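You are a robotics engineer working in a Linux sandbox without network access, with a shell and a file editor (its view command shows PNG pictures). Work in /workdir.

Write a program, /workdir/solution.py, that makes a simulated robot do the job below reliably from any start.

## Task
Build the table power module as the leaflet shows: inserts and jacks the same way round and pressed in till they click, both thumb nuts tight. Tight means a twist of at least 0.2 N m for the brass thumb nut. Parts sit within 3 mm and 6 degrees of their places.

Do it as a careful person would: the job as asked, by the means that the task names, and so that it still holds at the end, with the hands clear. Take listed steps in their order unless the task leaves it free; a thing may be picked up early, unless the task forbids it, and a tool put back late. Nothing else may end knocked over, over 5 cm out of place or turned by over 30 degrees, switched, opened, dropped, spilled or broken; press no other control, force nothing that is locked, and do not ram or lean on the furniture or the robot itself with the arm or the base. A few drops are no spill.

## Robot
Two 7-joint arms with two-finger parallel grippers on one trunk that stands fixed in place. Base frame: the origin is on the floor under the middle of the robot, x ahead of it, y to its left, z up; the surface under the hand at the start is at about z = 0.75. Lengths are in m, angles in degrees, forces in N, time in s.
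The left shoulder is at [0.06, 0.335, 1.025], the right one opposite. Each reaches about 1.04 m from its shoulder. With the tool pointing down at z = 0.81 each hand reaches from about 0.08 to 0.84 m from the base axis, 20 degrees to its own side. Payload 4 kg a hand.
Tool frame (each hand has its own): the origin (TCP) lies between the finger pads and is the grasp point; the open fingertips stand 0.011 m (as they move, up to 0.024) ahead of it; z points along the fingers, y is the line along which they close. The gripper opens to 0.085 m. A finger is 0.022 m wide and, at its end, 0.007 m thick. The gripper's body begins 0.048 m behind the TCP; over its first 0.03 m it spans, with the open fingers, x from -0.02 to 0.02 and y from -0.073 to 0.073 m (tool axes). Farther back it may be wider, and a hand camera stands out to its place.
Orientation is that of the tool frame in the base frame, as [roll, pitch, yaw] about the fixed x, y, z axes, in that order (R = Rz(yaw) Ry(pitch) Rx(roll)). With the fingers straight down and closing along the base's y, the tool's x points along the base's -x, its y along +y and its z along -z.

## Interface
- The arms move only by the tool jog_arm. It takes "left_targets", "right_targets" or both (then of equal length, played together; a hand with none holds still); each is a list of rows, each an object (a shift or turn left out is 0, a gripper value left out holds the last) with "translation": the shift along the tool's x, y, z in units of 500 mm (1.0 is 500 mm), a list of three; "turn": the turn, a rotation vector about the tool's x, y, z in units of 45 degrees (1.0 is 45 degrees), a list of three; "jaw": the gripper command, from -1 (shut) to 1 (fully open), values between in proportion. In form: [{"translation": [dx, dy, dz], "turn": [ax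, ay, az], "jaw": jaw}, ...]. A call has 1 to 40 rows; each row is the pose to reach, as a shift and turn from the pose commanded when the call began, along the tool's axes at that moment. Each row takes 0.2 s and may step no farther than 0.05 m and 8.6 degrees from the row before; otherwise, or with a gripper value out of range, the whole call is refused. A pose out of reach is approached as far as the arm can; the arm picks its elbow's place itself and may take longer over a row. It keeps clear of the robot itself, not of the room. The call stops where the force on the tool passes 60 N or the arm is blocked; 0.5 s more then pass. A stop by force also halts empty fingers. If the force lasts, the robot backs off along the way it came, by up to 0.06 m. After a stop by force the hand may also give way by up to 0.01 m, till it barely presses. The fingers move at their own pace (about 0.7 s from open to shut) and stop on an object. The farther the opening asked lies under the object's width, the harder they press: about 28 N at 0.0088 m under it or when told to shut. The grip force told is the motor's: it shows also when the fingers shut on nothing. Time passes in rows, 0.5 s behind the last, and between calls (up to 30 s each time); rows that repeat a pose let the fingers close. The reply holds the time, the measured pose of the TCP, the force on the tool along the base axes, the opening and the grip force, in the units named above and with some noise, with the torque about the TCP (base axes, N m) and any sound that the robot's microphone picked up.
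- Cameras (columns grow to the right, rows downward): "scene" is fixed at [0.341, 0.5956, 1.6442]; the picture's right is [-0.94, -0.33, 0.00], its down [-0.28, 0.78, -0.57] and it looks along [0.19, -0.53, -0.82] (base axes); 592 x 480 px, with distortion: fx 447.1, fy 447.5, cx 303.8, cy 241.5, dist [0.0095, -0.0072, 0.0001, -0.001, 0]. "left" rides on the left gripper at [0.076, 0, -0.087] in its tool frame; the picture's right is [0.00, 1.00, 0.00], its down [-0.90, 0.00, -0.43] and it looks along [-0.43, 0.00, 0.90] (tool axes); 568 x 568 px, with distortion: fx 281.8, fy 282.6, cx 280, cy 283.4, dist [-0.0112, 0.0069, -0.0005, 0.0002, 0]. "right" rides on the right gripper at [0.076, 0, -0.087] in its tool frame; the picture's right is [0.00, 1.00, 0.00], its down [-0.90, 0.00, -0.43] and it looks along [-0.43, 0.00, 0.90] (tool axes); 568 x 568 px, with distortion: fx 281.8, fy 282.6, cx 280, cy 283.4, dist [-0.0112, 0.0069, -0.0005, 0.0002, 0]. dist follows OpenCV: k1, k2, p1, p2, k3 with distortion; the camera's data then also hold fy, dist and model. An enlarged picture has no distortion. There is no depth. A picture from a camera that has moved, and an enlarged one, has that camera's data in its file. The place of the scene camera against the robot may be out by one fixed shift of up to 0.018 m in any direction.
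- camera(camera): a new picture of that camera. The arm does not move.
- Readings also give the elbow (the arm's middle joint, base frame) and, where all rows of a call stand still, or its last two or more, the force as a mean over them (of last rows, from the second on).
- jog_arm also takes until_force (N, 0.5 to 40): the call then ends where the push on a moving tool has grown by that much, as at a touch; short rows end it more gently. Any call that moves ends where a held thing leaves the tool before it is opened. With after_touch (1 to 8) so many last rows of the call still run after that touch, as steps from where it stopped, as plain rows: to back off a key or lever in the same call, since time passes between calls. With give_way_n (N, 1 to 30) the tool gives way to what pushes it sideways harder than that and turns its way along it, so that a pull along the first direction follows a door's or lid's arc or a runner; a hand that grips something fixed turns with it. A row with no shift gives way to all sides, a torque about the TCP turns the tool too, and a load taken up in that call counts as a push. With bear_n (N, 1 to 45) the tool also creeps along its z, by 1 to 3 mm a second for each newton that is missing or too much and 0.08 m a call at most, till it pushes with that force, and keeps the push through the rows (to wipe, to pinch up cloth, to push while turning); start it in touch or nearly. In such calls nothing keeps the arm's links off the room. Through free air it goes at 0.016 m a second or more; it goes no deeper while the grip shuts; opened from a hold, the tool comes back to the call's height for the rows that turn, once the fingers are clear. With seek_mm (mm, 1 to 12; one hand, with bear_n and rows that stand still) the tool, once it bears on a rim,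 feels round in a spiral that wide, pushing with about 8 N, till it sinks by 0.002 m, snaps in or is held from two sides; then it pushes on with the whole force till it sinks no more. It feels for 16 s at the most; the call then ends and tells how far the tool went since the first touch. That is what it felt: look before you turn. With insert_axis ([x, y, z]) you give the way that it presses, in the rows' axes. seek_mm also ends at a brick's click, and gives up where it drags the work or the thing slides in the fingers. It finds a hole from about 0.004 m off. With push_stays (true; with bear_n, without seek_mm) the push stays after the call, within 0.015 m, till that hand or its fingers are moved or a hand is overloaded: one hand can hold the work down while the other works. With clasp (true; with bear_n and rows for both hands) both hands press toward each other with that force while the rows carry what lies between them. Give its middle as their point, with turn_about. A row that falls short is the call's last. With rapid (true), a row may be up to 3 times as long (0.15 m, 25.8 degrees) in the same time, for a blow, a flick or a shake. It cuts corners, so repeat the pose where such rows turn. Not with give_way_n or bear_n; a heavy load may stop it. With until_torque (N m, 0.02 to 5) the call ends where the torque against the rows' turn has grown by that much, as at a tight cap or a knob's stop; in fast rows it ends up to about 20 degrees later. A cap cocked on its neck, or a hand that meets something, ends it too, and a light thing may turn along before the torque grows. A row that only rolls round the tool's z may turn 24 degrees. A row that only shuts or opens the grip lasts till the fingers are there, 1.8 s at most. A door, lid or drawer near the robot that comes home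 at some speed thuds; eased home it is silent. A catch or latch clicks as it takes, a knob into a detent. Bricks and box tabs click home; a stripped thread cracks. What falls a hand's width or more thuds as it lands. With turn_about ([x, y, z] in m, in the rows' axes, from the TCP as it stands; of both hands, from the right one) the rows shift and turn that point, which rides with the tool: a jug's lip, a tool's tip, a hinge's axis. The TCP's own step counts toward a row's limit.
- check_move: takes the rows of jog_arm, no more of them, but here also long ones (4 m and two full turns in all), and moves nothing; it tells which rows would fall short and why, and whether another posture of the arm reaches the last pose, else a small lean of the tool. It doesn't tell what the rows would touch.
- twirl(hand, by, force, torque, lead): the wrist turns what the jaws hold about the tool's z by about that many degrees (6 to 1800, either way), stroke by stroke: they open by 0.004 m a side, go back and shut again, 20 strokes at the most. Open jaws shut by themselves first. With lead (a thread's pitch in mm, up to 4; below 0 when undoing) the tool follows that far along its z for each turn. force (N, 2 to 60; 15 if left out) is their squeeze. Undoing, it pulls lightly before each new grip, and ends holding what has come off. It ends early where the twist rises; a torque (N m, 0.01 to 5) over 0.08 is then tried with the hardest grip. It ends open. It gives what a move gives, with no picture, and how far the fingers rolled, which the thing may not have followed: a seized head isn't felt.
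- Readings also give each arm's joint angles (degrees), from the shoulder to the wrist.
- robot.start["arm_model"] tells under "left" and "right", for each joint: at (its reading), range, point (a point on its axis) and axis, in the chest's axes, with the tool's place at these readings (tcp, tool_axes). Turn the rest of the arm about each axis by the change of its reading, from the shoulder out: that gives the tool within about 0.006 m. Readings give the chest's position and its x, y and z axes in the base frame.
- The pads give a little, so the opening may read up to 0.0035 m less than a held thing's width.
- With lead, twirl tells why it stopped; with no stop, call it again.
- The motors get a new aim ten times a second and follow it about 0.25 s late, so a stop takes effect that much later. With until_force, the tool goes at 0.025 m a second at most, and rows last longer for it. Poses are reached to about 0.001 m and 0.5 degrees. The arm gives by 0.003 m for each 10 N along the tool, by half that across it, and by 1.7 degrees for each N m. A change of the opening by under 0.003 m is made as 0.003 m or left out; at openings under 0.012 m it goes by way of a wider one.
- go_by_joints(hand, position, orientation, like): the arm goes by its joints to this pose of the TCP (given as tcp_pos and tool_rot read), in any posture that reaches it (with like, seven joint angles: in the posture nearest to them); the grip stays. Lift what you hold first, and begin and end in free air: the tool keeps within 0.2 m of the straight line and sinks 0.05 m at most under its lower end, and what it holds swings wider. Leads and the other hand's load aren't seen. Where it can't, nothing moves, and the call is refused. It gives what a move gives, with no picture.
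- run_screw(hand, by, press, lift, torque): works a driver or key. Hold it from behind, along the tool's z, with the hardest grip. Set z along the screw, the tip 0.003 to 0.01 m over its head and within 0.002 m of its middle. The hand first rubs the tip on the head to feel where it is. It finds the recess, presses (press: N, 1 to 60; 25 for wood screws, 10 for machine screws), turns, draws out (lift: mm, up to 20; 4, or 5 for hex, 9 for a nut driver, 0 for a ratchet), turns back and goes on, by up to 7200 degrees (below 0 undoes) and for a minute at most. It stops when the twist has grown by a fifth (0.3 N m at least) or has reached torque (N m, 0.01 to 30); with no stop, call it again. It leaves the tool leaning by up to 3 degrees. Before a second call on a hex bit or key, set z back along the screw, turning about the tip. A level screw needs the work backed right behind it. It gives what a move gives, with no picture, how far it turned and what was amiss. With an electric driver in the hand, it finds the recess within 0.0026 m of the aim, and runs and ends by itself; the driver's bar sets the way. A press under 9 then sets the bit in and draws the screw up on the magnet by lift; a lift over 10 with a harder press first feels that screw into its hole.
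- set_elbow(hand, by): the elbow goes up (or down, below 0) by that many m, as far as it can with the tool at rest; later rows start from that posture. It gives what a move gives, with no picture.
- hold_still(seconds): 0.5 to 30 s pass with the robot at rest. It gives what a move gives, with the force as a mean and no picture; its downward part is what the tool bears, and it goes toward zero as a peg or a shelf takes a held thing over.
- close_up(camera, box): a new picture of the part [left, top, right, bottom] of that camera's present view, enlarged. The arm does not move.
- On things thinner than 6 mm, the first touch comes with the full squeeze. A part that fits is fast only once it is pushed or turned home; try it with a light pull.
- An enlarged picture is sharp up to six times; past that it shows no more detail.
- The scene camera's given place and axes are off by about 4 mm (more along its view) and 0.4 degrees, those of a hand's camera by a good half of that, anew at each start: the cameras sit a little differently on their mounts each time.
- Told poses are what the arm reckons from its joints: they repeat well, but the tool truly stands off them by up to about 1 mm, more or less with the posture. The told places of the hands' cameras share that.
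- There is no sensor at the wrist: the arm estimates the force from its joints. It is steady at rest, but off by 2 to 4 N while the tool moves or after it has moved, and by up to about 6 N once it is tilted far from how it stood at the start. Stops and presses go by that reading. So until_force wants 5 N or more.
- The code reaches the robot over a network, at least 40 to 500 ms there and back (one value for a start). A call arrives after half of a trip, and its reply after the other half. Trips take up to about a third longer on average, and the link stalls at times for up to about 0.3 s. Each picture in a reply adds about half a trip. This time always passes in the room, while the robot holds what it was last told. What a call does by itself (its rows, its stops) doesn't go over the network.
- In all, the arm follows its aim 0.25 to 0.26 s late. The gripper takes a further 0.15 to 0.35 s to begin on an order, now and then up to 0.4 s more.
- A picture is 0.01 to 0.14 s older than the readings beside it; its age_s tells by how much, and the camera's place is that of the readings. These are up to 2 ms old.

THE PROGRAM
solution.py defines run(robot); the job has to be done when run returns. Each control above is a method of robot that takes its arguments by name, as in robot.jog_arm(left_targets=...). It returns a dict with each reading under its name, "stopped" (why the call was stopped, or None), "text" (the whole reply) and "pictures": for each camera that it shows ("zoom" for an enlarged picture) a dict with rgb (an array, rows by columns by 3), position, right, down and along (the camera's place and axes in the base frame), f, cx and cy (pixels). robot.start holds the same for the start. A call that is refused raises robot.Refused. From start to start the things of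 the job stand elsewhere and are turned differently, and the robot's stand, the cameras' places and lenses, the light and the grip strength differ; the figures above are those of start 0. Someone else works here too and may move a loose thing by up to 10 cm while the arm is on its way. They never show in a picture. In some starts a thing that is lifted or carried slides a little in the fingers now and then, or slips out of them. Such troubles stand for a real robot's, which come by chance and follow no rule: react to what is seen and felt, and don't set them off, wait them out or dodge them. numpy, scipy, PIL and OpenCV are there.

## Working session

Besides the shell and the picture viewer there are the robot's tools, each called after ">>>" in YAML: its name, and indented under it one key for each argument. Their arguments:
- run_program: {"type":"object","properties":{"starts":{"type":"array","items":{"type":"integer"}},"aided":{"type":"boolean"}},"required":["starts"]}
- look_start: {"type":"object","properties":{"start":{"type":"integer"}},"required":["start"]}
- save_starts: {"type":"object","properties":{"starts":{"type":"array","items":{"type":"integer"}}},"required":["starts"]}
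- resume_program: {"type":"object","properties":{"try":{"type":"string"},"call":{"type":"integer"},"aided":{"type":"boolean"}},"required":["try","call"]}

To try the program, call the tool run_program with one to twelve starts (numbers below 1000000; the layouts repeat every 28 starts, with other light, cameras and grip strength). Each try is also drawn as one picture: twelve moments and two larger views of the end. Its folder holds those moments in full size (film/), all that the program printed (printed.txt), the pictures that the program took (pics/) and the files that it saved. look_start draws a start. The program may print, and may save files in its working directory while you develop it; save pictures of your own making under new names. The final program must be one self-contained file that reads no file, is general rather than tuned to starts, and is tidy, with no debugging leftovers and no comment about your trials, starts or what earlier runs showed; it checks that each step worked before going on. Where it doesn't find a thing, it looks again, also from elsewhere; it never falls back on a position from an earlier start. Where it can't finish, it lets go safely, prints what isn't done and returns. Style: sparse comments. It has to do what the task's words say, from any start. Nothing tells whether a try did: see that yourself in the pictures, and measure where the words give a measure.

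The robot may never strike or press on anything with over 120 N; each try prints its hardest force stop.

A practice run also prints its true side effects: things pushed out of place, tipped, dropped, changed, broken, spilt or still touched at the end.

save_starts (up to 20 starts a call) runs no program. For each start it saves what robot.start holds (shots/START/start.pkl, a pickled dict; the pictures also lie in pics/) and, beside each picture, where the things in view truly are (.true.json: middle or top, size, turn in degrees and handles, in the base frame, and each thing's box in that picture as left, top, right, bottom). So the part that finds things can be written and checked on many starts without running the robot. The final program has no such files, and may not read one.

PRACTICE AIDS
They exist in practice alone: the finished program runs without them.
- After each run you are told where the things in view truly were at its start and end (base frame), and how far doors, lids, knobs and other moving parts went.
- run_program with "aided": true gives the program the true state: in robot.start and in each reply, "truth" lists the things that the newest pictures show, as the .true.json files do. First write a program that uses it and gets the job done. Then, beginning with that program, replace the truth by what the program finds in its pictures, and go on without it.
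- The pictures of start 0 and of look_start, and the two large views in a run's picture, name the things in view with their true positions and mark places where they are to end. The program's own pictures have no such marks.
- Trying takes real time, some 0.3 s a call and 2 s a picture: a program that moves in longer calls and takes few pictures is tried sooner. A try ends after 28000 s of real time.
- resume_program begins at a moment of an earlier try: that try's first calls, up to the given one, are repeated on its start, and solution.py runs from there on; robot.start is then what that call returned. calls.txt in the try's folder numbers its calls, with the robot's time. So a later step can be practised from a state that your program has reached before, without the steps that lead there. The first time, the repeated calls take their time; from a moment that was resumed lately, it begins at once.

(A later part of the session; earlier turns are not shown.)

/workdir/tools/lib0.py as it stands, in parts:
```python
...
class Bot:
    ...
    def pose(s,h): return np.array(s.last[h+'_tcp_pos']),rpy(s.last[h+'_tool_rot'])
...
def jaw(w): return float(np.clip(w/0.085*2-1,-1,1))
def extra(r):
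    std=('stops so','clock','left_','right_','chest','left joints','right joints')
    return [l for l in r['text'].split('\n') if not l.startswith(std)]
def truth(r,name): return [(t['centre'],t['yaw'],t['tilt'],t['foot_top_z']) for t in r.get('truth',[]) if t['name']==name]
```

>>> run_program:
  starts: [0,28,56,84]
  aided: true

```text
start 0: the program ran to its end; ended at 92 s after 42 calls; force stops 0; side effects: pm nut0 is still touched; picture: runs/010_start0/film.png
truly, at the start (base frame, m): face frame middle [0.492, 0.05, 0.764], turned -90.0 degrees; switch insert middle [0.698, 0.12, 0.777], turned -63.0 degrees; socket insert middle [0.632, 0.375, 0.777], turned -59.0 degrees; socket insert middle [0.763, 0.309, 0.775], turned -55.0 degrees; socket insert middle [0.523, 0.315, 0.777], turned -121.0 degrees; charger insert middle [0.531, 0.446, 0.777], turned 119.0 degrees; data insert middle [0.674, -0.275, 0.777], turned 29.0 degrees; yellow data jack middle [0.631, -0.346, 0.765], turned -116.0 degrees; green data jack middle [0.497, -0.265, 0.765], turned -60.0 degrees; brass thumb nut middle [0.461, 0.384, 0.765], turned -110.0 degrees; brass thumb nut middle [0.607, -0.191, 0.765], turned -131.0 degrees; power module channel middle [0.607, 0.059, 0.791], turned -90.0 degrees; green work board middle [0.597, 0.05, 0.754], turned -90.0 degrees
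truly, at the end (base frame, m): face frame middle [0.608, 0.05, 0.802], turned -90.0 degrees; switch insert middle [0.698, 0.12, 0.777], turned -63.0 degrees; socket insert middle [0.632, 0.375, 0.777], turned -59.0 degrees; socket insert middle [0.763, 0.309, 0.775], turned -55.0 degrees; socket insert middle [0.523, 0.315, 0.777], turned -121.0 degrees; charger insert middle [0.531, 0.446, 0.777], turned 119.0 degrees; data insert middle [0.674, -0.275, 0.777], turned 29.0 degrees; yellow data jack middle [0.631, -0.346, 0.765], turned -115.0 degrees; green data jack middle [0.497, -0.265, 0.765], turned -42.0 degrees; brass thumb nut middle [0.608, 0.214, 0.819], turned -24.0 degrees; brass thumb nut middle [0.607, -0.191, 0.765], turned -131.0 degrees; power module channel middle [0.607, 0.059, 0.791], turned -90.0 degrees; green work board middle [0.597, 0.05, 0.754], turned -90.0 degrees; power module leaflet middle [0.857, 0.05, 0.883], turned -90.0 degrees; used paper cup middle [1.016, 0.174, 0.796], turned -110.0 degrees
27.6 []
raw 45.5 [0.6068, 0.213, 0.8393] [-179.8, -0.2, 109.9] [-2.8, -0.9, 3.2] [-0.25, 0.11, 0.02] 0.0252 27.8 []
TRUTH [([0.607, 0.214, 0.821], -179.0, 0, [0.814, 0.829]), ([0.607, -0.191, 0.765], -131.0, 0, [0.758, 0.773])]
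raw 50.5 [0.6079, 0.2141, 0.8389] [179.8, 0.2, -170.0] [-0.5, 0.4, 4.4] [-0.01, 0.01, 0.07] 0.0252 27.8 []
TRUTH [([0.607, 0.214, 0.821], -98.0, 0, [0.813, 0.828]), ([0.607, -0.191, 0.765], -131.0, 0, [0.758, 0.773])]
raw 51.9 [0.607, 0.2138, 0.8368] [179.9, -0.3, -170.0] [-0.3, 0.8, 0.6] [-0.15, 0.13, 0.07] 0.0363 0.0 []
raw 56.6 [0.6074, 0.2135, 0.8372] [-180.0, -0.2, 109.8] [-0.7, 0.8, 0.9] [-0.17, -0.02, 0.01] 0.0363 0.0 []
raw 58.0 [0.6065, 0.2136, 0.8372] [-179.8, -0.2, 109.7] [-2.8, 0.2, 1.5] [-0.11, 0.08, 0.03] 0.026 27.4 []
raw 63.5 [0.6075, 0.2141, 0.8369] [179.8, -0.1, -170.3] [-3.1, -0.9, 3.6] [0.06, -0.08, 0.08] 0.026 28.3 []
TRUTH [([0.607, 0.214, 0.82], -17.0, 0, [0.812, 0.827]), ([0.607, -0.191, 0.765], -131.0, 0, [0.758, 0.773])]
raw 64.9 [0.6075, 0.2142, 0.8361] [179.8, -0.1, -170.0] [-2.3, -0.7, 0.2] [0.0, -0.24, 0.05] 0.0357 0.1 []
raw 69.5 [0.6075, 0.213, 0.8367] [-179.9, -0.1, 109.9] [-0.7, 0.0, 0.6] [-0.05, -0.01, 0.02] 0.0357 0.0 []
raw 70.9 [0.6068, 0.2136, 0.8367] [-179.6, -0.2, 110.0] [-3.5, 1.2, 1.2] [-0.32, 0.01, 0.08] 0.0256 27.4 []
raw 75.4 [0.6077, 0.2142, 0.8362] [179.9, -0.1, -170.0] [-3.1, 0.1, 1.8] [-0.1, -0.04, -0.02] 0.0256 27.4 []
TRUTH [([0.608, 0.214, 0.819], 63.0, 0, [0.812, 0.827]), ([0.607, -0.191, 0.765], -131.0, 0, [0.758, 0.773])]
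raw 77.1 [0.6075, 0.214, 0.8351] [179.9, -0.1, -170.0] [-1.1, 0.0, 0.1] [-0.1, -0.06, 0.03] 0.0363 0.0 []
raw 81.7 [0.6077, 0.214, 0.8358] [179.9, -0.2, 110.2] [-1.5, 1.0, 0.8] [-0.31, -0.09, -0.08] 0.0363 0.1 []
raw 82.9 [0.6068, 0.2141, 0.8357] [-179.9, -0.2, 110.1] [-3.9, 0.5, 1.3] [-0.35, -0.03, -0.07] 0.0252 27.8 []
raw 84.9 [0.6069, 0.214, 0.8355] [-179.6, -0.2, 51.7] [-1.9, -0.9, 1.1] [0.03, 0.01, -0.05] 0.0252 28.1 ['stopped in row 4 (left hand): the torque grew by the amount asked; the commanded pose is now the measured one']
TRUTH [([0.608, 0.214, 0.819], 5.0, 0, [0.811, 0.826]), ([0.607, -0.191, 0.765], -131.0, 0, [0.758, 0.773])]
raw 87.3 [0.6069, 0.214, 0.8355] [-179.6, -0.2, 41.8] [-1.4, -0.7, 0.4] [-0.04, -0.09, -0.01] 0.0252 27.8 []
raw 89.6 [0.6069, 0.214, 0.8355] [-179.6, -0.2, 32.0] [-0.4, 0.4, 0.6] [-0.13, 0.15, 0.02] 0.0252 27.2 []
raw 91.8 [0.6069, 0.214, 0.8355] [-179.7, -0.2, 22.2] [-1.4, -0.3, 1.5] [-0.11, -0.12, -0.02] 0.0252 27.8 []

start 28: the program ran to its end; ended at 180 s after 26 calls; force stops 0; side effects: none; picture: runs/010_start28/film.png
truly, at the start (base frame, m): face frame middle [0.492, 0.05, 0.764], turned -90.0 degrees; switch insert middle [0.698, 0.12, 0.777], turned -63.0 degrees; socket insert middle [0.632, 0.375, 0.777], turned -59.0 degrees; socket insert middle [0.763, 0.309, 0.775], turned -55.0 degrees; socket insert middle [0.523, 0.315, 0.777], turned -121.0 degrees; charger insert middle [0.531, 0.446, 0.777], turned 119.0 degrees; data insert middle [0.674, -0.275, 0.777], turned 29.0 degrees; yellow data jack middle [0.631, -0.346, 0.765], turned -116.0 degrees; green data jack middle [0.497, -0.265, 0.765], turned -60.0 degrees; brass thumb nut middle [0.461, 0.384, 0.765], turned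 -110.0 degrees; brass thumb nut middle [0.607, -0.191, 0.765], turned -131.0 degrees; power module channel middle [0.607, 0.059, 0.791], turned -90.0 degrees; green work board middle [0.597, 0.05, 0.754], turned -90.0 degrees
truly, at the end (base frame, m): face frame middle [0.608, 0.05, 0.802], turned -90.0 degrees; switch insert middle [0.698, 0.12, 0.777], turned -63.0 degrees; socket insert middle [0.632, 0.375, 0.777], turned -59.0 degrees; socket insert middle [0.764, 0.309, 0.775], turned -55.0 degrees; socket insert middle [0.523, 0.315, 0.777], turned -121.0 degrees; charger insert middle [0.531, 0.446, 0.777], turned 119.0 degrees; data insert middle [0.674, -0.275, 0.777], turned 29.0 degrees; yellow data jack middle [0.631, -0.346, 0.765], turned -115.0 degrees; green data jack middle [0.497, -0.265, 0.765], turned -42.0 degrees; brass thumb nut middle [0.607, 0.214, 0.817], turned -126.0 degrees; brass thumb nut middle [0.607, -0.191, 0.765], turned -131.0 degrees; power module channel middle [0.607, 0.059, 0.791], turned -90.0 degrees; green work board middle [0.597, 0.05, 0.754], turned -90.0 degrees; power module leaflet middle [0.857, 0.05, 0.883], turned -90.0 degrees; used paper cup middle [1.016, 0.174, 0.796], turned -111.0 degrees
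l [607.7  50.2 817.2] e [0.7 0.2 1.7] 0.0 F [-0.3, -0.2, 3.2] w 0.058 30.6 
TRUTH [([0.608, 0.05, 0.802], -90.0, 0, [0.796, 0.808])]
l [607.8 214.8 853.2] e [0.8 0.8 0.2] 0.1 F [-1.4, -2.3, 0.3] w 0.0252 30.7 
l [607.1 213.9 840.1] e [ 0.1 -0.1  6.1] 0.1 F [-1.2, -0.7, 1.9] w 0.0252 30.0 ["stopped in row 20 (left hand): the force on the tool changed by as much as was asked; the commanded pose now lies on the row's line, as far along as the tool got"]
raw 51.5 [0.6072, 0.214, 0.8401] [-179.8, -0.1, 110.0] [-4.1, -1.2, 7.1] [-0.05, -0.2, 0.13] 0.0252 30.3 []
raw 52.8 [0.6072, 0.214, 0.8401] [-179.8, -0.1, 110.0] [-3.2, -1.4, 4.0] [-0.08, -0.25, 0.12] 0.0252 30.3 []
TRUTH [([0.607, 0.214, 0.821], -177.0, 0, [0.814, 0.829]), ([0.607, -0.191, 0.765], -131.0, 0, [0.758, 0.773])]
118.9 [0.6074, 0.214, 0.8362] [179.7, 0.1, 159.8] [-0.6, -0.5, -0.4] [0.03, -0.1, -0.16] 0.038 ['fingers rolled: 1030.0', 'strokes: 6']
TRUTH [([0.607, 0.214, 0.819], -126.0, 0, [0.811, 0.826]), ([0.607, -0.191, 0.765], -131.0, 0, [0.758, 0.773])]
179.4 [0.6069, 0.2141, 0.8345] [180.0, 0.5, 159.7] [-0.2, -1.4, 1.3] [0.05, -0.12, -0.11] 0.038 ['fingers rolled: 720.0', 'strokes: 5']
TRUTH [([0.607, 0.214, 0.817], -126.0, 0, [0.809, 0.824]), ([0.607, -0.191, 0.765], -131.0, 0, [0.758, 0.773])]

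start 56: the program ran to its end; ended at 90 s after 59 calls; force stops 0; side effects: none; picture: runs/010_start56/film.png
truly, at the start (base frame, m): face frame middle [0.492, 0.05, 0.764], turned -90.0 degrees; switch insert middle [0.698, 0.12, 0.777], turned -63.0 degrees; socket insert middle [0.632, 0.375, 0.777], turned -59.0 degrees; socket insert middle [0.763, 0.309, 0.775], turned -55.0 degrees; socket insert middle [0.523, 0.315, 0.777], turned -121.0 degrees; charger insert middle [0.531, 0.446, 0.777], turned 119.0 degrees; data insert middle [0.674, -0.275, 0.777], turned 29.0 degrees; yellow data jack middle [0.631, -0.346, 0.765], turned -116.0 degrees; green data jack middle [0.497, -0.265, 0.765], turned -60.0 degrees; brass thumb nut middle [0.461, 0.384, 0.765], turned -110.0 degrees; brass thumb nut middle [0.607, -0.191, 0.765], turned -131.0 degrees; power module channel middle [0.607, 0.059, 0.791], turned -90.0 degrees; green work board middle [0.597, 0.05, 0.754], turned -90.0 degrees; power module leaflet middle [0.857, 0.05, 0.883], turned -90.0 degrees
truly, at the end (base frame, m): face frame middle [0.492, 0.05, 0.764], turned -90.0 degrees; switch insert middle [0.698, 0.12, 0.777], turned -63.0 degrees; socket insert middle [0.632, 0.375, 0.777], turned -59.0 degrees; socket insert middle [0.763, 0.309, 0.775], turned -55.0 degrees; socket insert middle [0.523, 0.315, 0.777], turned -121.0 degrees; charger insert middle [0.531, 0.446, 0.777], turned 119.0 degrees; data insert middle [0.607, -0.07, 0.789], turned -90.0 degrees; yellow data jack middle [0.631, -0.346, 0.765], turned -116.0 degrees; green data jack middle [0.473, -0.323, 0.765], turned -42.0 degrees; brass thumb nut middle [0.461, 0.384, 0.765],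 turned -110.0 degrees; brass thumb nut middle [0.607, -0.191, 0.765], turned -131.0 degrees; power module channel middle [0.607, 0.059, 0.791], turned -90.0 degrees; green work board middle [0.597, 0.05, 0.754], turned -90.0 degrees; power module leaflet middle [0.857, 0.05, 0.883], turned -90.0 degrees; pinched used paper cup middle [1.029, -0.057, 0.796], turned -90.0 degrees
0.04 0.0 
r [ 500.6 -285.2  846.3] e [0.6 0.1 0.1] 0.3 F [0.9, 0.4, -1.5] w 0.04 0.1 
TRUTH [([0.473, -0.323, 0.765], -40.0, 90, [0.758, 0.773])]
r [ 500.6 -230.4  861.7] e [ 0.6 -0.4 -0.3] 0.4 F [0.8, 0.8, 0.0] w 0.04 0.1 
r [ 500.3 -229.8  799.5] e [ 0.3  0.2 -0.9] 0.2 F [0.8, 1.1, -0.3] w 0.04 0.1 
r [ 500.2 -230.   799.5] e [ 0.2  0.  -0.9] 0.2 F [0.9, 1.0, -0.1] w 0.0 20.4 
r [ 500.3 -229.6  884.8] e [ 0.3  0.4 -0.2] 0.3 F [-0.3, 0.7, -0.3] w 0.0 20.7 
r [607.8 -80.8 885.1] e [ 0.8 -0.3  0.1] 0.3 F [-0.7, 0.0, 0.5] w 0.0 20.1 
r [607.3 -79.8 852.6] e [ 0.3  0.7 -0.8] 0.2 F [-0.1, 0.7, 0.7] w 0.0 20.3 
raw 68.3 [0.6075, -0.0801, 0.8326] [179.4, 0.0, 89.9] [2.6, 1.4, 9.5] [-0.03, 0.08, -0.21] 0.0 20.1 ['the right tool went since the first touch: [-0.0003, -0.0001, 0.0]']
TRUTH [([0.473, -0.323, 0.765], -53.0, 90, [0.758, 0.773])]
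raw 69.8 [0.6075, -0.0801, 0.8326] [179.4, 0.0, 89.8] [3.2, 1.7, 7.8] [-0.02, 0.05, -0.23] 0.0 20.2 []
raw 71.7 [0.6072, -0.0803, 0.8325] [179.4, 0.0, 89.8] [0.8, 0.4, 1.1] [0.03, 0.06, -0.25] 0.03 0.1 []
r [605.1 -80.9 855. ] e [-1.9 -0.4 -5. ] 0.6 F [0.7, 0.0, 0.6] w 0.03 0.1 
TRUTH [([0.473, -0.323, 0.765], -42.0, 90, [0.758, 0.773])]
r [607.4 -79.9 860.9] e [0.4 0.6 0.9] 0.2 F [0.3, 1.1, 0.8] w 0.0 20.7 
r [606.9 -79.8 847.3] e [-0.1  0.7  0.3] 0.2 F [0.5, -0.6, -0.8] w 0.0 20.3 
raw 76.2 [0.6071, -0.0805, 0.8455] [179.9, 0.0, 90.2] [0.2, -0.4, 0.0] [-0.01, -0.02, 0.05] 0.0 20.0 []
raw 77.4 [0.607, -0.0804, 0.8435] [179.9, 0.0, 90.2] [0.0, 0.3, 0.9] [-0.13, -0.13, 0.06] 0.0 20.5 []
raw 78.7 [0.6069, -0.0803, 0.8414] [179.9, 0.0, 90.2] [0.0, 0.0, 1.1] [-0.04, 0.05, -0.09] 0.0 20.7 []
raw 79.9 [0.6072, -0.0803, 0.8397] [179.9, 0.0, 90.2] [0.4, -0.3, 1.0] [0.08, -0.13, -0.17] 0.0 20.6 []
raw 81.2 [0.6073, -0.0803, 0.8376] [179.9, 0.0, 90.2] [0.1, -0.3, 0.9] [0.07, -0.2, -0.09] 0.0 20.4 []
raw 82.4 [0.6072, -0.0802, 0.8353] [179.9, 0.0, 90.2] [0.3, 0.2, 1.0] [0.03, -0.21, -0.1] 0.0 20.2 []
raw 83.6 [0.6073, -0.0801, 0.8335] [179.9, 0.0, 90.2] [1.7, 0.2, 0.7] [0.04, 0.09, 0.23] 0.0 20.1 []
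raw 85.0 [0.6076, -0.0799, 0.8328] [179.8, -0.1, 90.2] [1.8, 0.8, 2.8] [-0.15, 0.13, 0.1] 0.0 20.5 []
raw 86.3 [0.6075, -0.0799, 0.8328] [179.7, 0.0, 90.1] [2.1, -0.4, 5.9] [-0.14, 0.17, 0.1] 0.0 20.3 []
raw 87.5 [0.6076, -0.0799, 0.8327] [179.8, -0.1, 90.2] [-0.1, -0.5, 9.1] [-0.18, 0.22, 0.09] 0.0 15.6 []
r [606.2 -80.7 875.1] e [-0.8 -0.2 -4.9] 0.1 F [1.2, 1.0, -0.5] w 0.0852 0.1 
TRUTH [([0.473, -0.323, 0.765], -42.0, 90, [0.758, 0.773])]

start 84: the program ran to its end; ended at 84 s after 59 calls; force stops 0; side effects: none; picture: runs/010_start84/film.png
truly, at the start (base frame, m): face frame middle [0.492, 0.05, 0.764], turned -90.0 degrees; switch insert middle [0.698, 0.12, 0.777], turned -63.0 degrees; socket insert middle [0.632, 0.375, 0.777], turned -59.0 degrees; socket insert middle [0.763, 0.309, 0.775], turned -55.0 degrees; socket insert middle [0.523, 0.315, 0.777], turned -121.0 degrees; charger insert middle [0.531, 0.446, 0.777], turned 119.0 degrees; data insert middle [0.674, -0.275, 0.777], turned 29.0 degrees; yellow data jack middle [0.631, -0.346, 0.765], turned -116.0 degrees; green data jack middle [0.497, -0.265, 0.765], turned -60.0 degrees; brass thumb nut middle [0.461, 0.384, 0.765], turned -110.0 degrees; brass thumb nut middle [0.607, -0.191, 0.765], turned -131.0 degrees; power module channel middle [0.607, 0.059, 0.791], turned -90.0 degrees; green work board middle [0.597, 0.05, 0.754], turned -90.0 degrees
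truly, at the end (base frame, m): face frame middle [0.493, 0.05, 0.764], turned -90.0 degrees; switch insert middle [0.699, 0.12, 0.777], turned -63.0 degrees; socket insert middle [0.632, 0.375, 0.777], turned -59.0 degrees; socket insert middle [0.764, 0.309, 0.775], turned -55.0 degrees; socket insert middle [0.523, 0.315, 0.777], turned -121.0 degrees; charger insert middle [0.531, 0.446, 0.777], turned 119.0 degrees; data insert middle [0.608, -0.07, 0.789], turned -90.0 degrees; yellow data jack middle [0.632, -0.346, 0.765], turned -116.0 degrees; green data jack middle [0.608, -0.08, 0.806], turned -90.0 degrees; brass thumb nut middle [0.461, 0.384, 0.765], turned -110.0 degrees; brass thumb nut middle [0.608, -0.191, 0.765], turned -131.0 degrees; power module channel middle [0.608, 0.059, 0.791], turned -90.0 degrees; green work board middle [0.598, 0.05, 0.754], turned -90.0 degrees; power module leaflet middle [0.857, 0.05, 0.883], turned -90.0 degrees
0.8] w 0.0403 0.0 
r [ 499.6 -229.5  800. ] e [-0.4  0.5 -0.4] 0.3 F [0.2, 0.6, 1.1] w 0.0403 0.1 
r [ 499.5 -229.5  800.2] e [-0.5  0.5 -0.2] 0.2 F [0.5, 0.7, 1.5] w 0.0163 35.1 
r [ 499.4 -230.1  885. ] e [-0.6 -0.1  0. ] 0.2 F [-1.0, 1.1, 0.3] w 0.0163 36.2 
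r [606.7 -79.3 884.4] e [-0.3  1.2 -0.6] 0.2 F [0.0, 0.4, 0.4] w 0.0163 35.5 
r [607.4 -79.7 853.6] e [0.4 0.8 0.2] 0.2 F [0.2, 1.3, -0.4] w 0.0163 35.9 
raw 63.9 [0.6089, -0.0782, 0.837] [-178.9, 0.4, 90.2] [-0.3, 0.7, 1.7] [-0.17, -0.31, 0.12] 0.0163 35.9 ['the right tool went since the first touch: [0.0017, 0.001, 0.0003]', 'stopped in row 5 (right hand): it sank and bears again, or is held from two sides; the commanded pose is now the measured one']
TRUTH [([0.608, -0.08, 0.809], -90.0, 1, [0.795, 0.823])]
raw 65.2 [0.6089, -0.0781, 0.8371] [-178.9, 0.4, 90.2] [-0.4, 0.8, 1.1] [-0.14, -0.35, 0.13] 0.0163 35.9 []
raw 66.5 [0.6089, -0.0781, 0.837] [-178.9, 0.4, 90.2] [-0.4, 0.9, 0.7] [-0.16, -0.35, 0.12] 0.0303 0.1 []
r [607.7 -80.5 859.8] e [ 0.7  0.  -0.2] 0.1 F [0.1, 1.5, -0.6] w 0.0303 0.1 
TRUTH [([0.608, -0.08, 0.809], -90.0, 0, [0.795, 0.823])]
r [607.1 -80.6 860.6] e [ 0.1 -0.1  0.6] 0.1 F [-0.8, 1.1, -0.4] w 0.0 29.1 
r [607.4 -80.4 847.6] e [0.4 0.1 0.6] 0.1 F [-1.3, 1.8, 1.2] w 0.0 28.6 
raw 70.8 [0.6075, -0.0804, 0.8467] [-180.0, 0.0, 90.1] [-1.4, 0.8, 3.8] [-0.3, -0.42, -0.12] 0.0 26.2 []
raw 72.0 [0.6078, -0.0803, 0.8466] [-180.0, 0.0, 90.1] [-1.7, 0.5, 5.7] [-0.31, -0.41, -0.12] 0.0 25.7 []
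raw 73.2 [0.6078, -0.0803, 0.8464] [179.8, -0.1, 90.1] [-1.4, 0.3, 8.2] [-0.26, -0.38, -0.13] 0.0 25.6 []
raw 74.4 [0.608, -0.0803, 0.8463] [179.8, -0.1, 90.1] [-1.8, -0.1, 11.2] [-0.28, -0.37, -0.14] 0.0 25.8 []
raw 75.6 [0.6082, -0.0803, 0.8459] [179.7, -0.1, 90.1] [-2.8, -0.6, 14.0] [-0.32, -0.35, -0.13] 0.0 25.6 []
raw 76.8 [0.6084, -0.0804, 0.8457] [179.7, 0.0, 90.1] [-3.6, -1.2, 16.8] [-0.34, -0.31, -0.13] 0.0 25.7 []
raw 78.0 [0.6087, -0.0804, 0.8441] [179.7, -0.1, 90.1] [-3.5, -1.8, 17.1] [-0.28, -0.23, -0.18] 0.0 25.5 ['heard: snap, snap']
raw 79.2 [0.609, -0.0803, 0.8441] [179.6, -0.1, 90.1] [-4.2, -2.3, 20.0] [-0.3, -0.22, -0.21] 0.0 25.9 []
raw 80.4 [0.6092, -0.0802, 0.8441] [179.6, 0.0, 90.1] [-5.0, -3.0, 23.0] [-0.3, -0.16, -0.16] 0.0 26.1 []
raw 81.6 [0.6094, -0.08, 0.8441] [179.4, -0.1, 90.0] [-4.7, -2.9, 25.4] [-0.34, -0.2, -0.18] 0.0 26.2 []
r [605.9 -80.6 863.1] e [ -1.1  -0.1 -16.9] 0.5 F [-2.2, 0.9, -1.2] w 0.0851 0.1 
TRUTH [([0.608, -0.08, 0.806], -90.0, 0, [0.792, 0.82])]
```

```bash
cd /workdir/runs; for s in 0 56; do d=$(ls -d *_start$s | tail -1); echo $d; cat $d/printed.txt | cut -c1-260 | head -22; done
```

```text
010_start0
l [606.9  49.9 817.4] e [-0.1 -0.1  1.9] 0.1 F [-1.0, -1.4, 2.2] w 0.058 28.2 
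TRUTH [([0.608, 0.05, 0.802], -90.0, 0, [0.796, 0.808])]
l [607.8 214.  852.3] e [ 0.8  0.  -0.7] 0.2 F [-0.1, 0.3, -0.3] w 0.0256 27.9 
l [606.8 213.  839.3] e [-0.2 -1.   5.3] 0.3 F [-1.2, 0.0, 1.5] w 0.0252 27.8 ["stopped in row 18 (left hand): the force on the tool changed by as much as was asked; the commanded pose now lies on the row's line, as far along as the tool got"]
raw 44.5 [0.6068, 0.213, 0.8392] [-179.8, -0.2, 109.9] [-3.8, -0.7, 6.4] [-0.24, 0.17, 0.02] 0.0252 27.6 []
raw 45.5 [0.6068, 0.213, 0.8393] [-179.8, -0.2, 109.9] [-2.8, -0.9, 3.2] [-0.25, 0.11, 0.02] 0.0252 27.8 []
TRUTH [([0.607, 0.214, 0.821], -179.0, 0, [0.814, 0.829]), ([0.607, -0.191, 0.765], -131.0, 0, [0.758, 0.773])]
raw 50.5 [0.6079, 0.2141, 0.8389] [179.8, 0.2, -170.0] [-0.5, 0.4, 4.4] [-0.01, 0.01, 0.07] 0.0252 27.8 []
TRUTH [([0.607, 0.214, 0.821], -98.0, 0, [0.813, 0.828]), ([0.607, -0.191, 0.765], -131.0, 0, [0.758, 0.773])]
raw 51.9 [0.607, 0.2138, 0.8368] [179.9, -0.3, -170.0] [-0.3, 0.8, 0.6] [-0.15, 0.13, 0.07] 0.0363 0.0 []
raw 56.6 [0.6074, 0.2135, 0.8372] [-180.0, -0.2, 109.8] [-0.7, 0.8, 0.9] [-0.17, -0.02, 0.01] 0.0363 0.0 []
raw 58.0 [0.6065, 0.2136, 0.8372] [-179.8, -0.2, 109.7] [-2.8, 0.2, 1.5] [-0.11, 0.08, 0.03] 0.026 27.4 []
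raw 63.5 [0.6075, 0.2141, 0.8369] [179.8, -0.1, -170.3] [-3.1, -0.9, 3.6] [0.06, -0.08, 0.08] 0.026 28.3 []
TRUTH [([0.607, 0.214, 0.82], -17.0, 0, [0.812, 0.827]), ([0.607, -0.191, 0.765], -131.0, 0, [0.758, 0.773])]
raw 64.9 [0.6075, 0.2142, 0.8361] [179.8, -0.1, -170.0] [-2.3, -0.7, 0.2] [0.0, -0.24, 0.05] 0.0357 0.1 []
raw 69.5 [0.6075, 0.213, 0.8367] [-179.9, -0.1, 109.9] [-0.7, 0.0, 0.6] [-0.05, -0.01, 0.02] 0.0357 0.0 []
raw 70.9 [0.6068, 0.2136, 0.8367] [-179.6, -0.2, 110.0] [-3.5, 1.2, 1.2] [-0.32, 0.01, 0.08] 0.0256 27.4 []
raw 75.4 [0.6077, 0.2142, 0.8362] [179.9, -0.1, -170.0] [-3.1, 0.1, 1.8] [-0.1, -0.04, -0.02] 0.0256 27.4 []
TRUTH [([0.608, 0.214, 0.819], 63.0, 0, [0.812, 0.827]), ([0.607, -0.191, 0.765], -131.0, 0, [0.758, 0.773])]
raw 77.1 [0.6075, 0.214, 0.8351] [179.9, -0.1, -170.0] [-1.1, 0.0, 0.1] [-0.1, -0.06, 0.03] 0.0363 0.0 []
raw 81.7 [0.6077, 0.214, 0.8358] [179.9, -0.2, 110.2] [-1.5, 1.0, 0.8] [-0.31, -0.09, -0.08] 0.0363 0.1 []
raw 82.9 [0.6068, 0.2141, 0.8357] [-179.9, -0.2, 110.1] [-3.9, 0.5, 1.3] [-0.35, -0.03, -0.07] 0.0252 27.8 []
010_start56
r [606.7 -69.8 848.7] e [-0.3  0.2  0.8] 0.3 F [-0.5, 1.6, 0.2] w 0.0448 25.1 
raw 14.8 [0.6065, -0.07, 0.8209] [180.0, -0.1, 90.0] [-0.2, 0.0, 1.5] [0.11, -0.06, -0.07] 0.0448 25.0 ['the right tool went since the first touch: [-0.0003, -0.0005, -0.022]', 'stopped in row 5 (right hand): it sank and bears again, or is held from two sides;
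raw 17.1 [0.607, -0.0698, 0.8196] [179.9, -0.1, 90.1] [-6.8, -4.0, 24.7] [0.05, 0.22, -0.02] 0.0448 25.0 ['heard: snap']
raw 18.3 [0.607, -0.0698, 0.8196] [179.9, -0.1, 90.1] [-5.9, -3.5, 21.7] [0.09, 0.17, -0.02] 0.0448 24.7 []
raw 19.5 [0.607, -0.0698, 0.8196] [179.9, -0.1, 90.1] [-5.1, -3.0, 18.5] [0.1, 0.11, -0.02] 0.0448 25.2 []
raw 21.2 [0.607, -0.0699, 0.8195] [179.9, -0.1, 90.1] [0.0, 0.1, 1.2] [0.18, -0.09, -0.06] 0.06 0.0 []
r [606.6 -70.1 869.9] e [ -0.4  -0.1 -10.1] 0.5 F [-0.2, 0.4, -0.5] w 0.06 0.0 
TRUTH [([0.607, -0.07, 0.789], -90.0, 0, [0.77, 0.808])]
r [ 489.9 -252.8  865.8] e [ 0.  -0.1 -0.1] 0.3 F [0.2, 2.6, -0.1] w 0.04 0.1 
r [ 482.7 -239.9  811.2] e [ 0.3 -0.2 -0.7] 0.1 F [0.1, -0.5, 0.6] w 0.04 0.1 
r [ 490.3 -253.   785. ] e [ 0.4 -0.3 -0.9] 0.1 F [-1.0, 1.1, 0.2] w 0.04 0.1 
r [ 490.2 -253.1  786.1] e [ 0.3 -0.4  0.2] 0.1 F [-1.4, 1.1, -0.6] w 0.0 19.9 
r [ 490.  -252.7  846.2] e [0.1 0.  0.3] 0.2 F [-0.7, 0.2, -0.4] w 0.0 19.8 
r [ 500.4 -250.9  846.6] e [ 0.4 -0.3  0.4] 0.2 F [1.6, -0.4, -1.2] w 0.0 20.2 
[-60.2, 80.8, -71.8, 98.5, 16.6, 49.9, 90.8]
r [ 500.1 -250.4  791.4] e [ 0.1  0.2 -0.8] 0.2 F [1.7, -0.1, 0.9] w 0.0 19.7 
r [ 500.5 -251.2  781.7] e [ 0.5 -0.6 -0.5] 0.2 F [0.9, 0.4, 0.1] w 0.0 19.8 
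r [ 500.4 -251.1  781.8] e [ 0.4 -0.5 -0.4] 0.2 F [1.0, 0.4, 0.4] w 0.04 0.0 
r [ 500.6 -285.2  846.3] e [0.6 0.1 0.1] 0.3 F [0.9, 0.4, -1.5] w 0.04 0.1 
TRUTH [([0.473, -0.323, 0.765], -40.0, 90, [0.758, 0.773])]
r [ 500.6 -230.4  861.7] e [ 0.6 -0.4 -0.3] 0.4 F [0.8, 0.8, 0.0] w 0.04 0.1 
r [ 500.3 -229.8  799.5] e [ 0.3  0.2 -0.9] 0.2 F [0.8, 1.1, -0.3] w 0.04 0.1 
```

```bash
cd /workdir/runs; for d in 010_*; do echo $d; stat -c '%w %y %n' $d/solution.py $d/calls.txt $d/printed.txt $d/film.png | cut -c12-19,47-55,72-; done; tail -4 010_start28/calls.txt; cd ..;  cat tools/lib0.py > solution.py; cat >> solution.py <<'E'
def run(robot):
    b=Bot(robot); b.wide=200; h='left'
    def tr(n):
        r=robot.camera(camera='scene'); print('TRUTH',truth(r,n)[0],truth(r,'power module channel'))
    def raw(rows,**k):
        r=robot.jog_arm(**{h+'_targets':rows},**k); b.last=r; b.cmd[h]=b.pose(h)
        print('raw',r['clock'],r[h+'_tcp_pos'][2],r[h+'_tool_rot'][2],r[h+'_ft_force'],r[h+'_torque'][2],r[h+'_grip_width'],r[h+'_grip_force'],[e[:150] for e in extra(r)]); return r
    r=robot.twirl(hand=h,by=720,lead=1.0,torque=0.3); b.last=r
    print(r['clock'],r[h+'_tcp_pos'],r[h+'_tool_rot'],r[h+'_ft_force'],r[h+'_torque'],r[h+'_grip_width'],extra(r))
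    tr('brass thumb nut')
    raw([{'turn':[0,0,-20*i/45]} for i in range(1,3)])
    raw([{'turn':[0,0,5/45]}]*3)
    raw([{'jaw':-1}]*3)
    for k in range(16):
        raw([{'turn':[0,0,2/45]}]*3)
        if k%2: tr('brass thumb nut')
    raw([{'jaw':0}]*3)
    tr('brass thumb nut')
E
```

```text
010_start0
23:55:38 23:55:38 010_start0/solution.py
23:59:39 00:00:00 010_start0/calls.txt
23:55:38 23:58:53 010_start0/printed.txt
23:59:39 00:00:00 010_start0/film.png
010_start28
23:55:36 23:55:36 010_start28/solution.py
00:03:18 00:00:00 010_start28/calls.txt
23:55:36 00:02:49 010_start28/printed.txt
00:03:18 00:00:00 010_start28/film.png
010_start56
23:55:37 23:55:37 010_start56/solution.py
23:58:23 00:00:00 010_start56/calls.txt
23:55:37 23:58:08 010_start56/printed.txt
23:58:23 00:00:00 010_start56/film.png
010_start84
23:55:36 23:55:36 010_start84/solution.py
23:58:53 00:00:00 010_start84/calls.txt
23:55:37 23:58:26 010_start84/printed.txt
23:58:53 00:00:00 010_start84/film.png
23 118.9 s twirl
24 119.3 s camera
25 179.4 s twirl
26 179.8 s camera
```

>>> resume_program:
  try: "010_start28"
  call: 26
  aided: true

```text
start 28: the program ran to its end; ended at 271 s after 31 calls; force stops 0; side effects: none; picture: runs/011_start28/film.png
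truly, at the start (base frame, m): face frame middle [0.492, 0.05, 0.764], turned -90.0 degrees; switch insert middle [0.698, 0.12, 0.777], turned -63.0 degrees; socket insert middle [0.632, 0.375, 0.777], turned -59.0 degrees; socket insert middle [0.763, 0.309, 0.775], turned -55.0 degrees; socket insert middle [0.523, 0.315, 0.777], turned -121.0 degrees; charger insert middle [0.531, 0.446, 0.777], turned 119.0 degrees; data insert middle [0.674, -0.275, 0.777], turned 29.0 degrees; yellow data jack middle [0.631, -0.346, 0.765], turned -116.0 degrees; green data jack middle [0.497, -0.265, 0.765], turned -60.0 degrees; brass thumb nut middle [0.461, 0.384, 0.765], turned -110.0 degrees; brass thumb nut middle [0.607, -0.191, 0.765], turned -131.0 degrees; power module channel middle [0.607, 0.059, 0.791], turned -90.0 degrees; green work board middle [0.597, 0.05, 0.754], turned -90.0 degrees
truly, at the end (base frame, m): face frame middle [0.608, 0.05, 0.802], turned -90.0 degrees; switch insert middle [0.698, 0.12, 0.777], turned -63.0 degrees; socket insert middle [0.632, 0.375, 0.777], turned -59.0 degrees; socket insert middle [0.764, 0.309, 0.775], turned -55.0 degrees; socket insert middle [0.523, 0.315, 0.777], turned -121.0 degrees; charger insert middle [0.531, 0.446, 0.777], turned 119.0 degrees; data insert middle [0.674, -0.275, 0.777], turned 29.0 degrees; yellow data jack middle [0.631, -0.346, 0.765], turned -115.0 degrees; green data jack middle [0.497, -0.265, 0.765], turned -43.0 degrees; brass thumb nut middle [0.607, 0.214, 0.815], turned 157.0 degrees; brass thumb nut middle [0.607, -0.191, 0.765], turned -131.0 degrees; power module channel middle [0.607, 0.059, 0.791], turned -90.0 degrees; green work board middle [0.597, 0.05, 0.754],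 turned -90.0 degrees; power module leaflet middle [0.857, 0.05, 0.883], turned -90.0 degrees; used paper cup middle [1.016, 0.174, 0.796], turned -111.0 degrees
232.5 [0.6069, 0.2144, 0.8333] [-179.9, 0.2, -37.2] [-0.8, 0.0, 0.2] [-0.19, -0.14, -0.03] 0.038 ['fingers rolled: 425.0', 'strokes: 5', 'stopped: the twist at the wrist rose to the torque asked for']
TRUTH ([0.607, 0.214, 0.815], 160.0, 0, [0.808, 0.823]) [([0.607, 0.059, 0.791], -90.0, 0, [0.758, 0.824])]
raw 234.4 0.8333 3.0 [0.6, -1.4, 0.9] -0.08 0.038 0.0 []
raw 235.9 0.8335 -2.3 [-1.4, -1.5, -0.2] -0.13 0.038 0.0 []
raw 238.1 0.8334 -2.4 [-2.1, -1.2, 1.0] -0.08 0.0252 31.1 []
raw 239.6 0.8334 -3.9 [-1.2, -2.4, 0.6] -0.02 0.0252 30.8 []
raw 241.1 0.8334 -5.9 [-1.1, -0.7, 0.2] 0.02 0.0252 30.9 []
TRUTH ([0.607, 0.214, 0.815], 159.0, 0, [0.808, 0.823]) [([0.607, 0.059, 0.791], -90.0, 0, [0.758, 0.824])]
raw 243.2 0.8333 -7.7 [0.0, -0.4, 0.3] 0.03 0.0252 30.7 []
raw 244.7 0.8333 -9.8 [-0.1, -0.3, -0.1] 0.32 0.0252 30.9 []
TRUTH ([0.607, 0.214, 0.815], 159.0, 0, [0.808, 0.823]) [([0.607, 0.059, 0.791], -90.0, 0, [0.758, 0.824])]
raw 246.8 0.8333 -11.7 [-1.3, -1.3, 2.3] 0.1 0.0256 30.5 []
raw 248.3 0.8332 -13.7 [-1.8, -2.0, 0.8] 0.08 0.0256 30.8 []
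TRUTH ([0.607, 0.214, 0.815], 158.0, 0, [0.808, 0.823]) [([0.607, 0.059, 0.791], -90.0, 0, [0.758, 0.824])]
raw 250.4 0.8332 -15.8 [-0.1, -0.5, 0.6] 0.16 0.0256 30.2 []
raw 251.9 0.8331 -17.9 [-0.8, -0.2, -0.1] -0.12 0.0256 30.8 []
TRUTH ([0.607, 0.214, 0.815], 158.0, 0, [0.808, 0.823]) [([0.607, 0.059, 0.791], -90.0, 0, [0.758, 0.824])]
raw 254.1 0.8331 -19.8 [0.0, -0.3, 0.1] -0.1 0.026 30.1 []
raw 255.6 0.833 -21.9 [-0.4, -0.1, 0.4] 0.01 0.026 30.9 []
TRUTH ([0.607, 0.214, 0.815], 157.0, 0, [0.808, 0.823]) [([0.607, 0.059, 0.791], -90.0, 0, [0.758, 0.824])]
raw 257.7 0.833 -23.8 [-1.4, -0.1, 0.5] -0.05 0.026 31.3 []
raw 259.2 0.833 -25.9 [-2.1, 0.0, 0.9] 0.02 0.026 30.5 []
TRUTH ([0.607, 0.214, 0.815], 157.0, 0, [0.808, 0.823]) [([0.607, 0.059, 0.791], -90.0, 0, [0.758, 0.824])]
raw 261.3 0.833 -28.2 [-0.2, 0.0, 0.1] -0.09 0.0256 31.2 []
raw 263.6 0.833 -30.0 [-2.8, 0.0, 0.2] -0.26 0.0256 30.7 []
TRUTH ([0.607, 0.214, 0.815], 157.0, 0, [0.808, 0.823]) [([0.607, 0.059, 0.791], -90.0, 0, [0.758, 0.824])]
raw 265.7 0.8331 -32.1 [-0.4, -0.1, 0.6] -0.08 0.0256 30.8 []
raw 267.2 0.8332 -34.0 [-1.0, -0.9, -0.6] -0.15 0.0252 30.3 []
TRUTH ([0.607, 0.214, 0.815], 157.0, 0, [0.808, 0.823]) [([0.607, 0.059, 0.791], -90.0, 0, [0.758, 0.824])]
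raw 270.7 0.8339 -34.1 [-1.1, -1.6, -0.2] -0.14 0.042 0.1 []
TRUTH ([0.607, 0.214, 0.815], 157.0, 0, [0.808, 0.823]) [([0.607, 0.059, 0.791], -90.0, 0, [0.758, 0.824])]
```

```bash
cd /workdir/runs; d=$(ls | tail -1); cat $d/printed.txt | cut -c1-260 | head -14
```

```text
232.5 [0.6069, 0.2144, 0.8333] [-179.9, 0.2, -37.2] [-0.8, 0.0, 0.2] [-0.19, -0.14, -0.03] 0.038 ['fingers rolled: 425.0', 'strokes: 5', 'stopped: the twist at the wrist rose to the torque asked for']
TRUTH ([0.607, 0.214, 0.815], 160.0, 0, [0.808, 0.823]) [([0.607, 0.059, 0.791], -90.0, 0, [0.758, 0.824])]
raw 234.4 0.8333 3.0 [0.6, -1.4, 0.9] -0.08 0.038 0.0 []
raw 235.9 0.8335 -2.3 [-1.4, -1.5, -0.2] -0.13 0.038 0.0 []
raw 238.1 0.8334 -2.4 [-2.1, -1.2, 1.0] -0.08 0.0252 31.1 []
raw 239.6 0.8334 -3.9 [-1.2, -2.4, 0.6] -0.02 0.0252 30.8 []
raw 241.1 0.8334 -5.9 [-1.1, -0.7, 0.2] 0.02 0.0252 30.9 []
TRUTH ([0.607, 0.214, 0.815], 159.0, 0, [0.808, 0.823]) [([0.607, 0.059, 0.791], -90.0, 0, [0.758, 0.824])]
raw 243.2 0.8333 -7.7 [0.0, -0.4, 0.3] 0.03 0.0252 30.7 []
raw 244.7 0.8333 -9.8 [-0.1, -0.3, -0.1] 0.32 0.0252 30.9 []
TRUTH ([0.607, 0.214, 0.815], 159.0, 0, [0.808, 0.823]) [([0.607, 0.059, 0.791], -90.0, 0, [0.758, 0.824])]
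raw 246.8 0.8333 -11.7 [-1.3, -1.3, 2.3] 0.1 0.0256 30.5 []
raw 248.3 0.8332 -13.7 [-1.8, -2.0, 0.8] 0.08 0.0256 30.8 []
TRUTH ([0.607, 0.214, 0.815], 158.0, 0, [0.808, 0.823]) [([0.607, 0.059, 0.791], -90.0, 0, [0.758, 0.824])]
```

```bash
cd /workdir; cat tools/lib0.py > solution.py; cat >> solution.py <<'E'
def run(robot):
    b=Bot(robot); b.wide=200; h='left'
    def tr(n):
        r=robot.camera(camera='scene'); print('TRUTH',truth(r,n)[0],truth(r,'power module channel'))
    def raw(rows,**k):
        r=robot.jog_arm(**{h+'_targets':rows},**k); b.last=r; b.cmd[h]=b.pose(h)
        print('raw',r['clock'],r[h+'_tcp_pos'][2],r[h+'_tool_rot'][2],r[h+'_ft_force'],r[h+'_torque'][2],r[h+'_grip_width'],r[h+'_grip_force'],[e[:150] for e in extra(r)]); return r
    def tw(by,t,**k):
        r=robot.twirl(hand=h,by=by,lead=1.0,torque=t,**k); b.last=r
        print('twirl',by,t,r['clock'],r[h+'_tcp_pos'],r[h+'_tool_rot'],r[h+'_ft_force'],r[h+'_torque'],r[h+'_grip_width'],extra(r))
        tr('brass thumb nut')
    raw([{'turn':[0,0,-24*i/45]} for i in range(1,7)])
    raw([{'jaw':-1}])
    raw([{'turn':[0,0,24*i/45],'translation':[0,0,i*24/360*0.001/0.5]} for i in range(1,13)],until_torque=0.3)
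    tr('brass thumb nut')
    raw([{'jaw':jaw(0.036)}]+[{'turn':[0,0,-24*i/45]} for i in range(1,13)]+[{'turn':[0,0,-24*12/45],'jaw':-1}])
    raw([{'turn':[0,0,8*i/45],'translation':[0,0,i*8/360*0.001/0.5]} for i in range(1,30)],until_torque=0.25)
    tr('brass thumb nut')
    for t in (0.25,0.4,0.55,0.8,1.2):
        tw(120,t)
E
```

```text
(no output)
```

>>> resume_program:
  try: "010_start28"
  call: 26
  aided: true

```text
start 28: the program ran to its end; ended at 282 s after 17 calls; force stops 0; side effects: none; picture: runs/012_start28/film.png
truly, at the start (base frame, m): face frame middle [0.492, 0.05, 0.764], turned -90.0 degrees; switch insert middle [0.698, 0.12, 0.777], turned -63.0 degrees; socket insert middle [0.632, 0.375, 0.777], turned -59.0 degrees; socket insert middle [0.763, 0.309, 0.775], turned -55.0 degrees; socket insert middle [0.523, 0.315, 0.777], turned -121.0 degrees; charger insert middle [0.531, 0.446, 0.777], turned 119.0 degrees; data insert middle [0.674, -0.275, 0.777], turned 29.0 degrees; yellow data jack middle [0.631, -0.346, 0.765], turned -116.0 degrees; green data jack middle [0.497, -0.265, 0.765], turned -60.0 degrees; brass thumb nut middle [0.461, 0.384, 0.765], turned -110.0 degrees; brass thumb nut middle [0.607, -0.191, 0.765], turned -131.0 degrees; power module channel middle [0.607, 0.059, 0.791], turned -90.0 degrees; green work board middle [0.597, 0.05, 0.754], turned -90.0 degrees
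truly, at the end (base frame, m): face frame middle [0.608, 0.051, 0.802], turned -90.0 degrees; switch insert middle [0.698, 0.12, 0.777], turned -63.0 degrees; socket insert middle [0.632, 0.375, 0.777], turned -59.0 degrees; socket insert middle [0.764, 0.309, 0.775], turned -55.0 degrees; socket insert middle [0.523, 0.315, 0.777], turned -121.0 degrees; charger insert middle [0.531, 0.446, 0.777], turned 119.0 degrees; data insert middle [0.674, -0.275, 0.777], turned 29.0 degrees; yellow data jack middle [0.631, -0.346, 0.765], turned -115.0 degrees; green data jack middle [0.497, -0.265, 0.765], turned -43.0 degrees; brass thumb nut middle [0.607, 0.214, 0.815], turned 157.0 degrees; brass thumb nut middle [0.607, -0.191, 0.765], turned -131.0 degrees; power module channel middle [0.607, 0.059, 0.791], turned -90.0 degrees; green work board middle [0.597, 0.05, 0.754], turned -90.0 degrees; power module leaflet middle [0.857, 0.05, 0.883], turned -90.0 degrees; used paper cup middle [1.016, 0.174, 0.796], turned -111.0 degrees
raw 182.5 0.835 -56.0 [-0.8, -1.0, 0.3] -0.24 0.038 0.0 []
raw 184.2 0.8348 -56.3 [-1.3, -1.5, 1.6] -0.26 0.0256 30.9 []
raw 185.7 0.8346 -78.6 [-0.9, -0.8, 0.7] 0.05 0.0256 31.3 ['stopped in row 2 (left hand): the torque grew by the amount asked; the commanded pose is now the measured one']
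TRUTH ([0.607, 0.214, 0.817], -150.0, 0, [0.809, 0.824]) [([0.607, 0.059, 0.791], -90.0, 0, [0.758, 0.824])]
raw 193.8 0.8348 -150.7 [-0.3, -1.1, 0.1] 0.08 0.026 31.0 []
raw 200.5 0.8339 -22.5 [-0.3, -0.7, 0.7] 0.18 0.026 30.5 []
TRUTH ([0.607, 0.214, 0.816], -21.0, 0, [0.808, 0.823]) [([0.607, 0.059, 0.791], -90.0, 0, [0.758, 0.824])]
twirl 120 0.25 209.3 [0.6072, 0.2147, 0.8337] [-179.7, 0.2, -142.8] [0.1, -0.2, 1.4] [-0.11, -0.25, -0.21] 0.0387 ['fingers rolled: 120.0', 'strokes: 2']
TRUTH ([0.607, 0.214, 0.816], -141.0, 0, [0.808, 0.823]) [([0.607, 0.059, 0.791], -90.0, 0, [0.758, 0.824])]
twirl 120 0.4 227.7 [0.6074, 0.2146, 0.8326] [-179.8, 0.7, -142.1] [0.5, -1.0, -0.5] [0.1, -0.07, 0.11] 0.0387 ['fingers rolled: 120.0', 'strokes: 2']
TRUTH ([0.607, 0.214, 0.815], 159.0, 0, [0.808, 0.823]) [([0.607, 0.059, 0.791], -90.0, 0, [0.758, 0.824])]
twirl 120 0.55 246.7 [0.6075, 0.2149, 0.8327] [-179.7, 0.5, -142.2] [-0.2, -0.2, -0.4] [0.02, -0.05, -0.18] 0.0387 ['fingers rolled: 120.0', 'strokes: 2']
TRUTH ([0.607, 0.214, 0.815], 158.0, 0, [0.808, 0.823]) [([0.607, 0.059, 0.791], -90.0, 0, [0.758, 0.824])]
twirl 120 0.8 263.6 [0.6067, 0.2145, 0.833] [-179.8, 0.6, -142.2] [-0.3, -0.8, 0.6] [0.0, -0.13, -0.02] 0.0387 ['fingers rolled: 120.0', 'strokes: 2']
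TRUTH ([0.607, 0.214, 0.815], 158.0, 0, [0.808, 0.823]) [([0.607, 0.059, 0.791], -90.0, 0, [0.758, 0.824])]
twirl 120 1.2 280.9 [0.6063, 0.2141, 0.8327] [-179.4, 1.0, -141.8] [-0.4, -0.4, -0.4] [0.1, -0.09, -0.11] 0.0387 ['fingers rolled: 120.0', 'strokes: 2']
TRUTH ([0.607, 0.214, 0.815], 157.0, 0, [0.808, 0.823]) [([0.607, 0.059, 0.791], -90.0, 0, [0.758, 0.824])]
```

```bash
cd /workdir/runs; d=$(ls | tail -1); cat $d/printed.txt | cut -c1-260 | head -9
```

```text
raw 182.5 0.835 -56.0 [-0.8, -1.0, 0.3] -0.24 0.038 0.0 []
raw 184.2 0.8348 -56.3 [-1.3, -1.5, 1.6] -0.26 0.0256 30.9 []
raw 185.7 0.8346 -78.6 [-0.9, -0.8, 0.7] 0.05 0.0256 31.3 ['stopped in row 2 (left hand): the torque grew by the amount asked; the commanded pose is now the measured one']
TRUTH ([0.607, 0.214, 0.817], -150.0, 0, [0.809, 0.824]) [([0.607, 0.059, 0.791], -90.0, 0, [0.758, 0.824])]
raw 193.8 0.8348 -150.7 [-0.3, -1.1, 0.1] 0.08 0.026 31.0 []
raw 200.5 0.8339 -22.5 [-0.3, -0.7, 0.7] 0.18 0.026 30.5 []
TRUTH ([0.607, 0.214, 0.816], -21.0, 0, [0.808, 0.823]) [([0.607, 0.059, 0.791], -90.0, 0, [0.758, 0.824])]
twirl 120 0.25 209.3 [0.6072, 0.2147, 0.8337] [-179.7, 0.2, -142.8] [0.1, -0.2, 1.4] [-0.11, -0.25, -0.21] 0.0387 ['fingers rolled: 120.0', 'strokes: 2']
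TRUTH ([0.607, 0.214, 0.816], -141.0, 0, [0.808, 0.823]) [([0.607, 0.059, 0.791], -90.0, 0, [0.758, 0.824])]
```

```bash
cd /workdir; cat tools/lib0.py > solution.py; cat >> solution.py <<'E'
def run(robot):
    b=Bot(robot); b.wide=200; h='left'
    def tr():
        r=robot.camera(camera='scene'); print('TRUTH',truth(r,'brass thumb nut')[0],truth(r,'power module channel'))
    def raw(rows,tag='',**k):
        r=robot.jog_arm(**{h+'_targets':rows},**k); b.last=r
        if tag: print(tag,r['clock'],r[h+'_tool_rot'][2],r[h+'_joint angles'][6],'Tz',r[h+'_torque'][2],r[h+'_grip_width'],r[h+'_grip_force'],[e[:17] for e in extra(r)])
        return r
    def tw(by,t,**k):
        r=robot.twirl(hand=h,by=by,lead=1.0,torque=t,**k); b.last=r
        print('twirl',by,t,r['clock'],r[h+'_tcp_pos'],r[h+'_tool_rot'],r[h+'_torque'],r[h+'_grip_width'],extra(r))
        tr()
    tw(420,0.3)
    raw([{'turn':[0,0,-24*i/45]} for i in range(1,4)])
    for T in (0.2,0.3,0.45):
        raw([{'jaw':-1}]*2,'shut')
        raw([{'turn':[0,0,2*i/45]} for i in range(1,9)],f'T{T}',until_torque=T)
        raw([{}]*5,'  rest')
        raw([{'jaw':jaw(0.036)}]*2,'open')
        tr()
    for step in (0.5,1,8):
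        raw([{'jaw':-1}]*2,'shut')
        for k in range(4): raw([{'turn':[0,0,step/45]}],f'step{step}')
        raw([{'jaw':jaw(0.036)}]*2,'open')
        tr()
    raw([{'turn':[0,0,-24*i/45]} for i in range(1,4)])
    raw([{'jaw':-1}]*2,'shut')
    raw([{'turn':[0,0,20*i/45]} for i in range(1,4)],'fast')
    raw([{'jaw':jaw(0.036)}]*2,'open')
    tr()
    tw(60,0.5,force=60)
    raw([{'jaw':-1}]*2,'shut')
    for k in range(5):
        raw([{'turn':[0,0,-1.5/45]}],'undo'); 
    tr()
E
```

```text
(no output)
```

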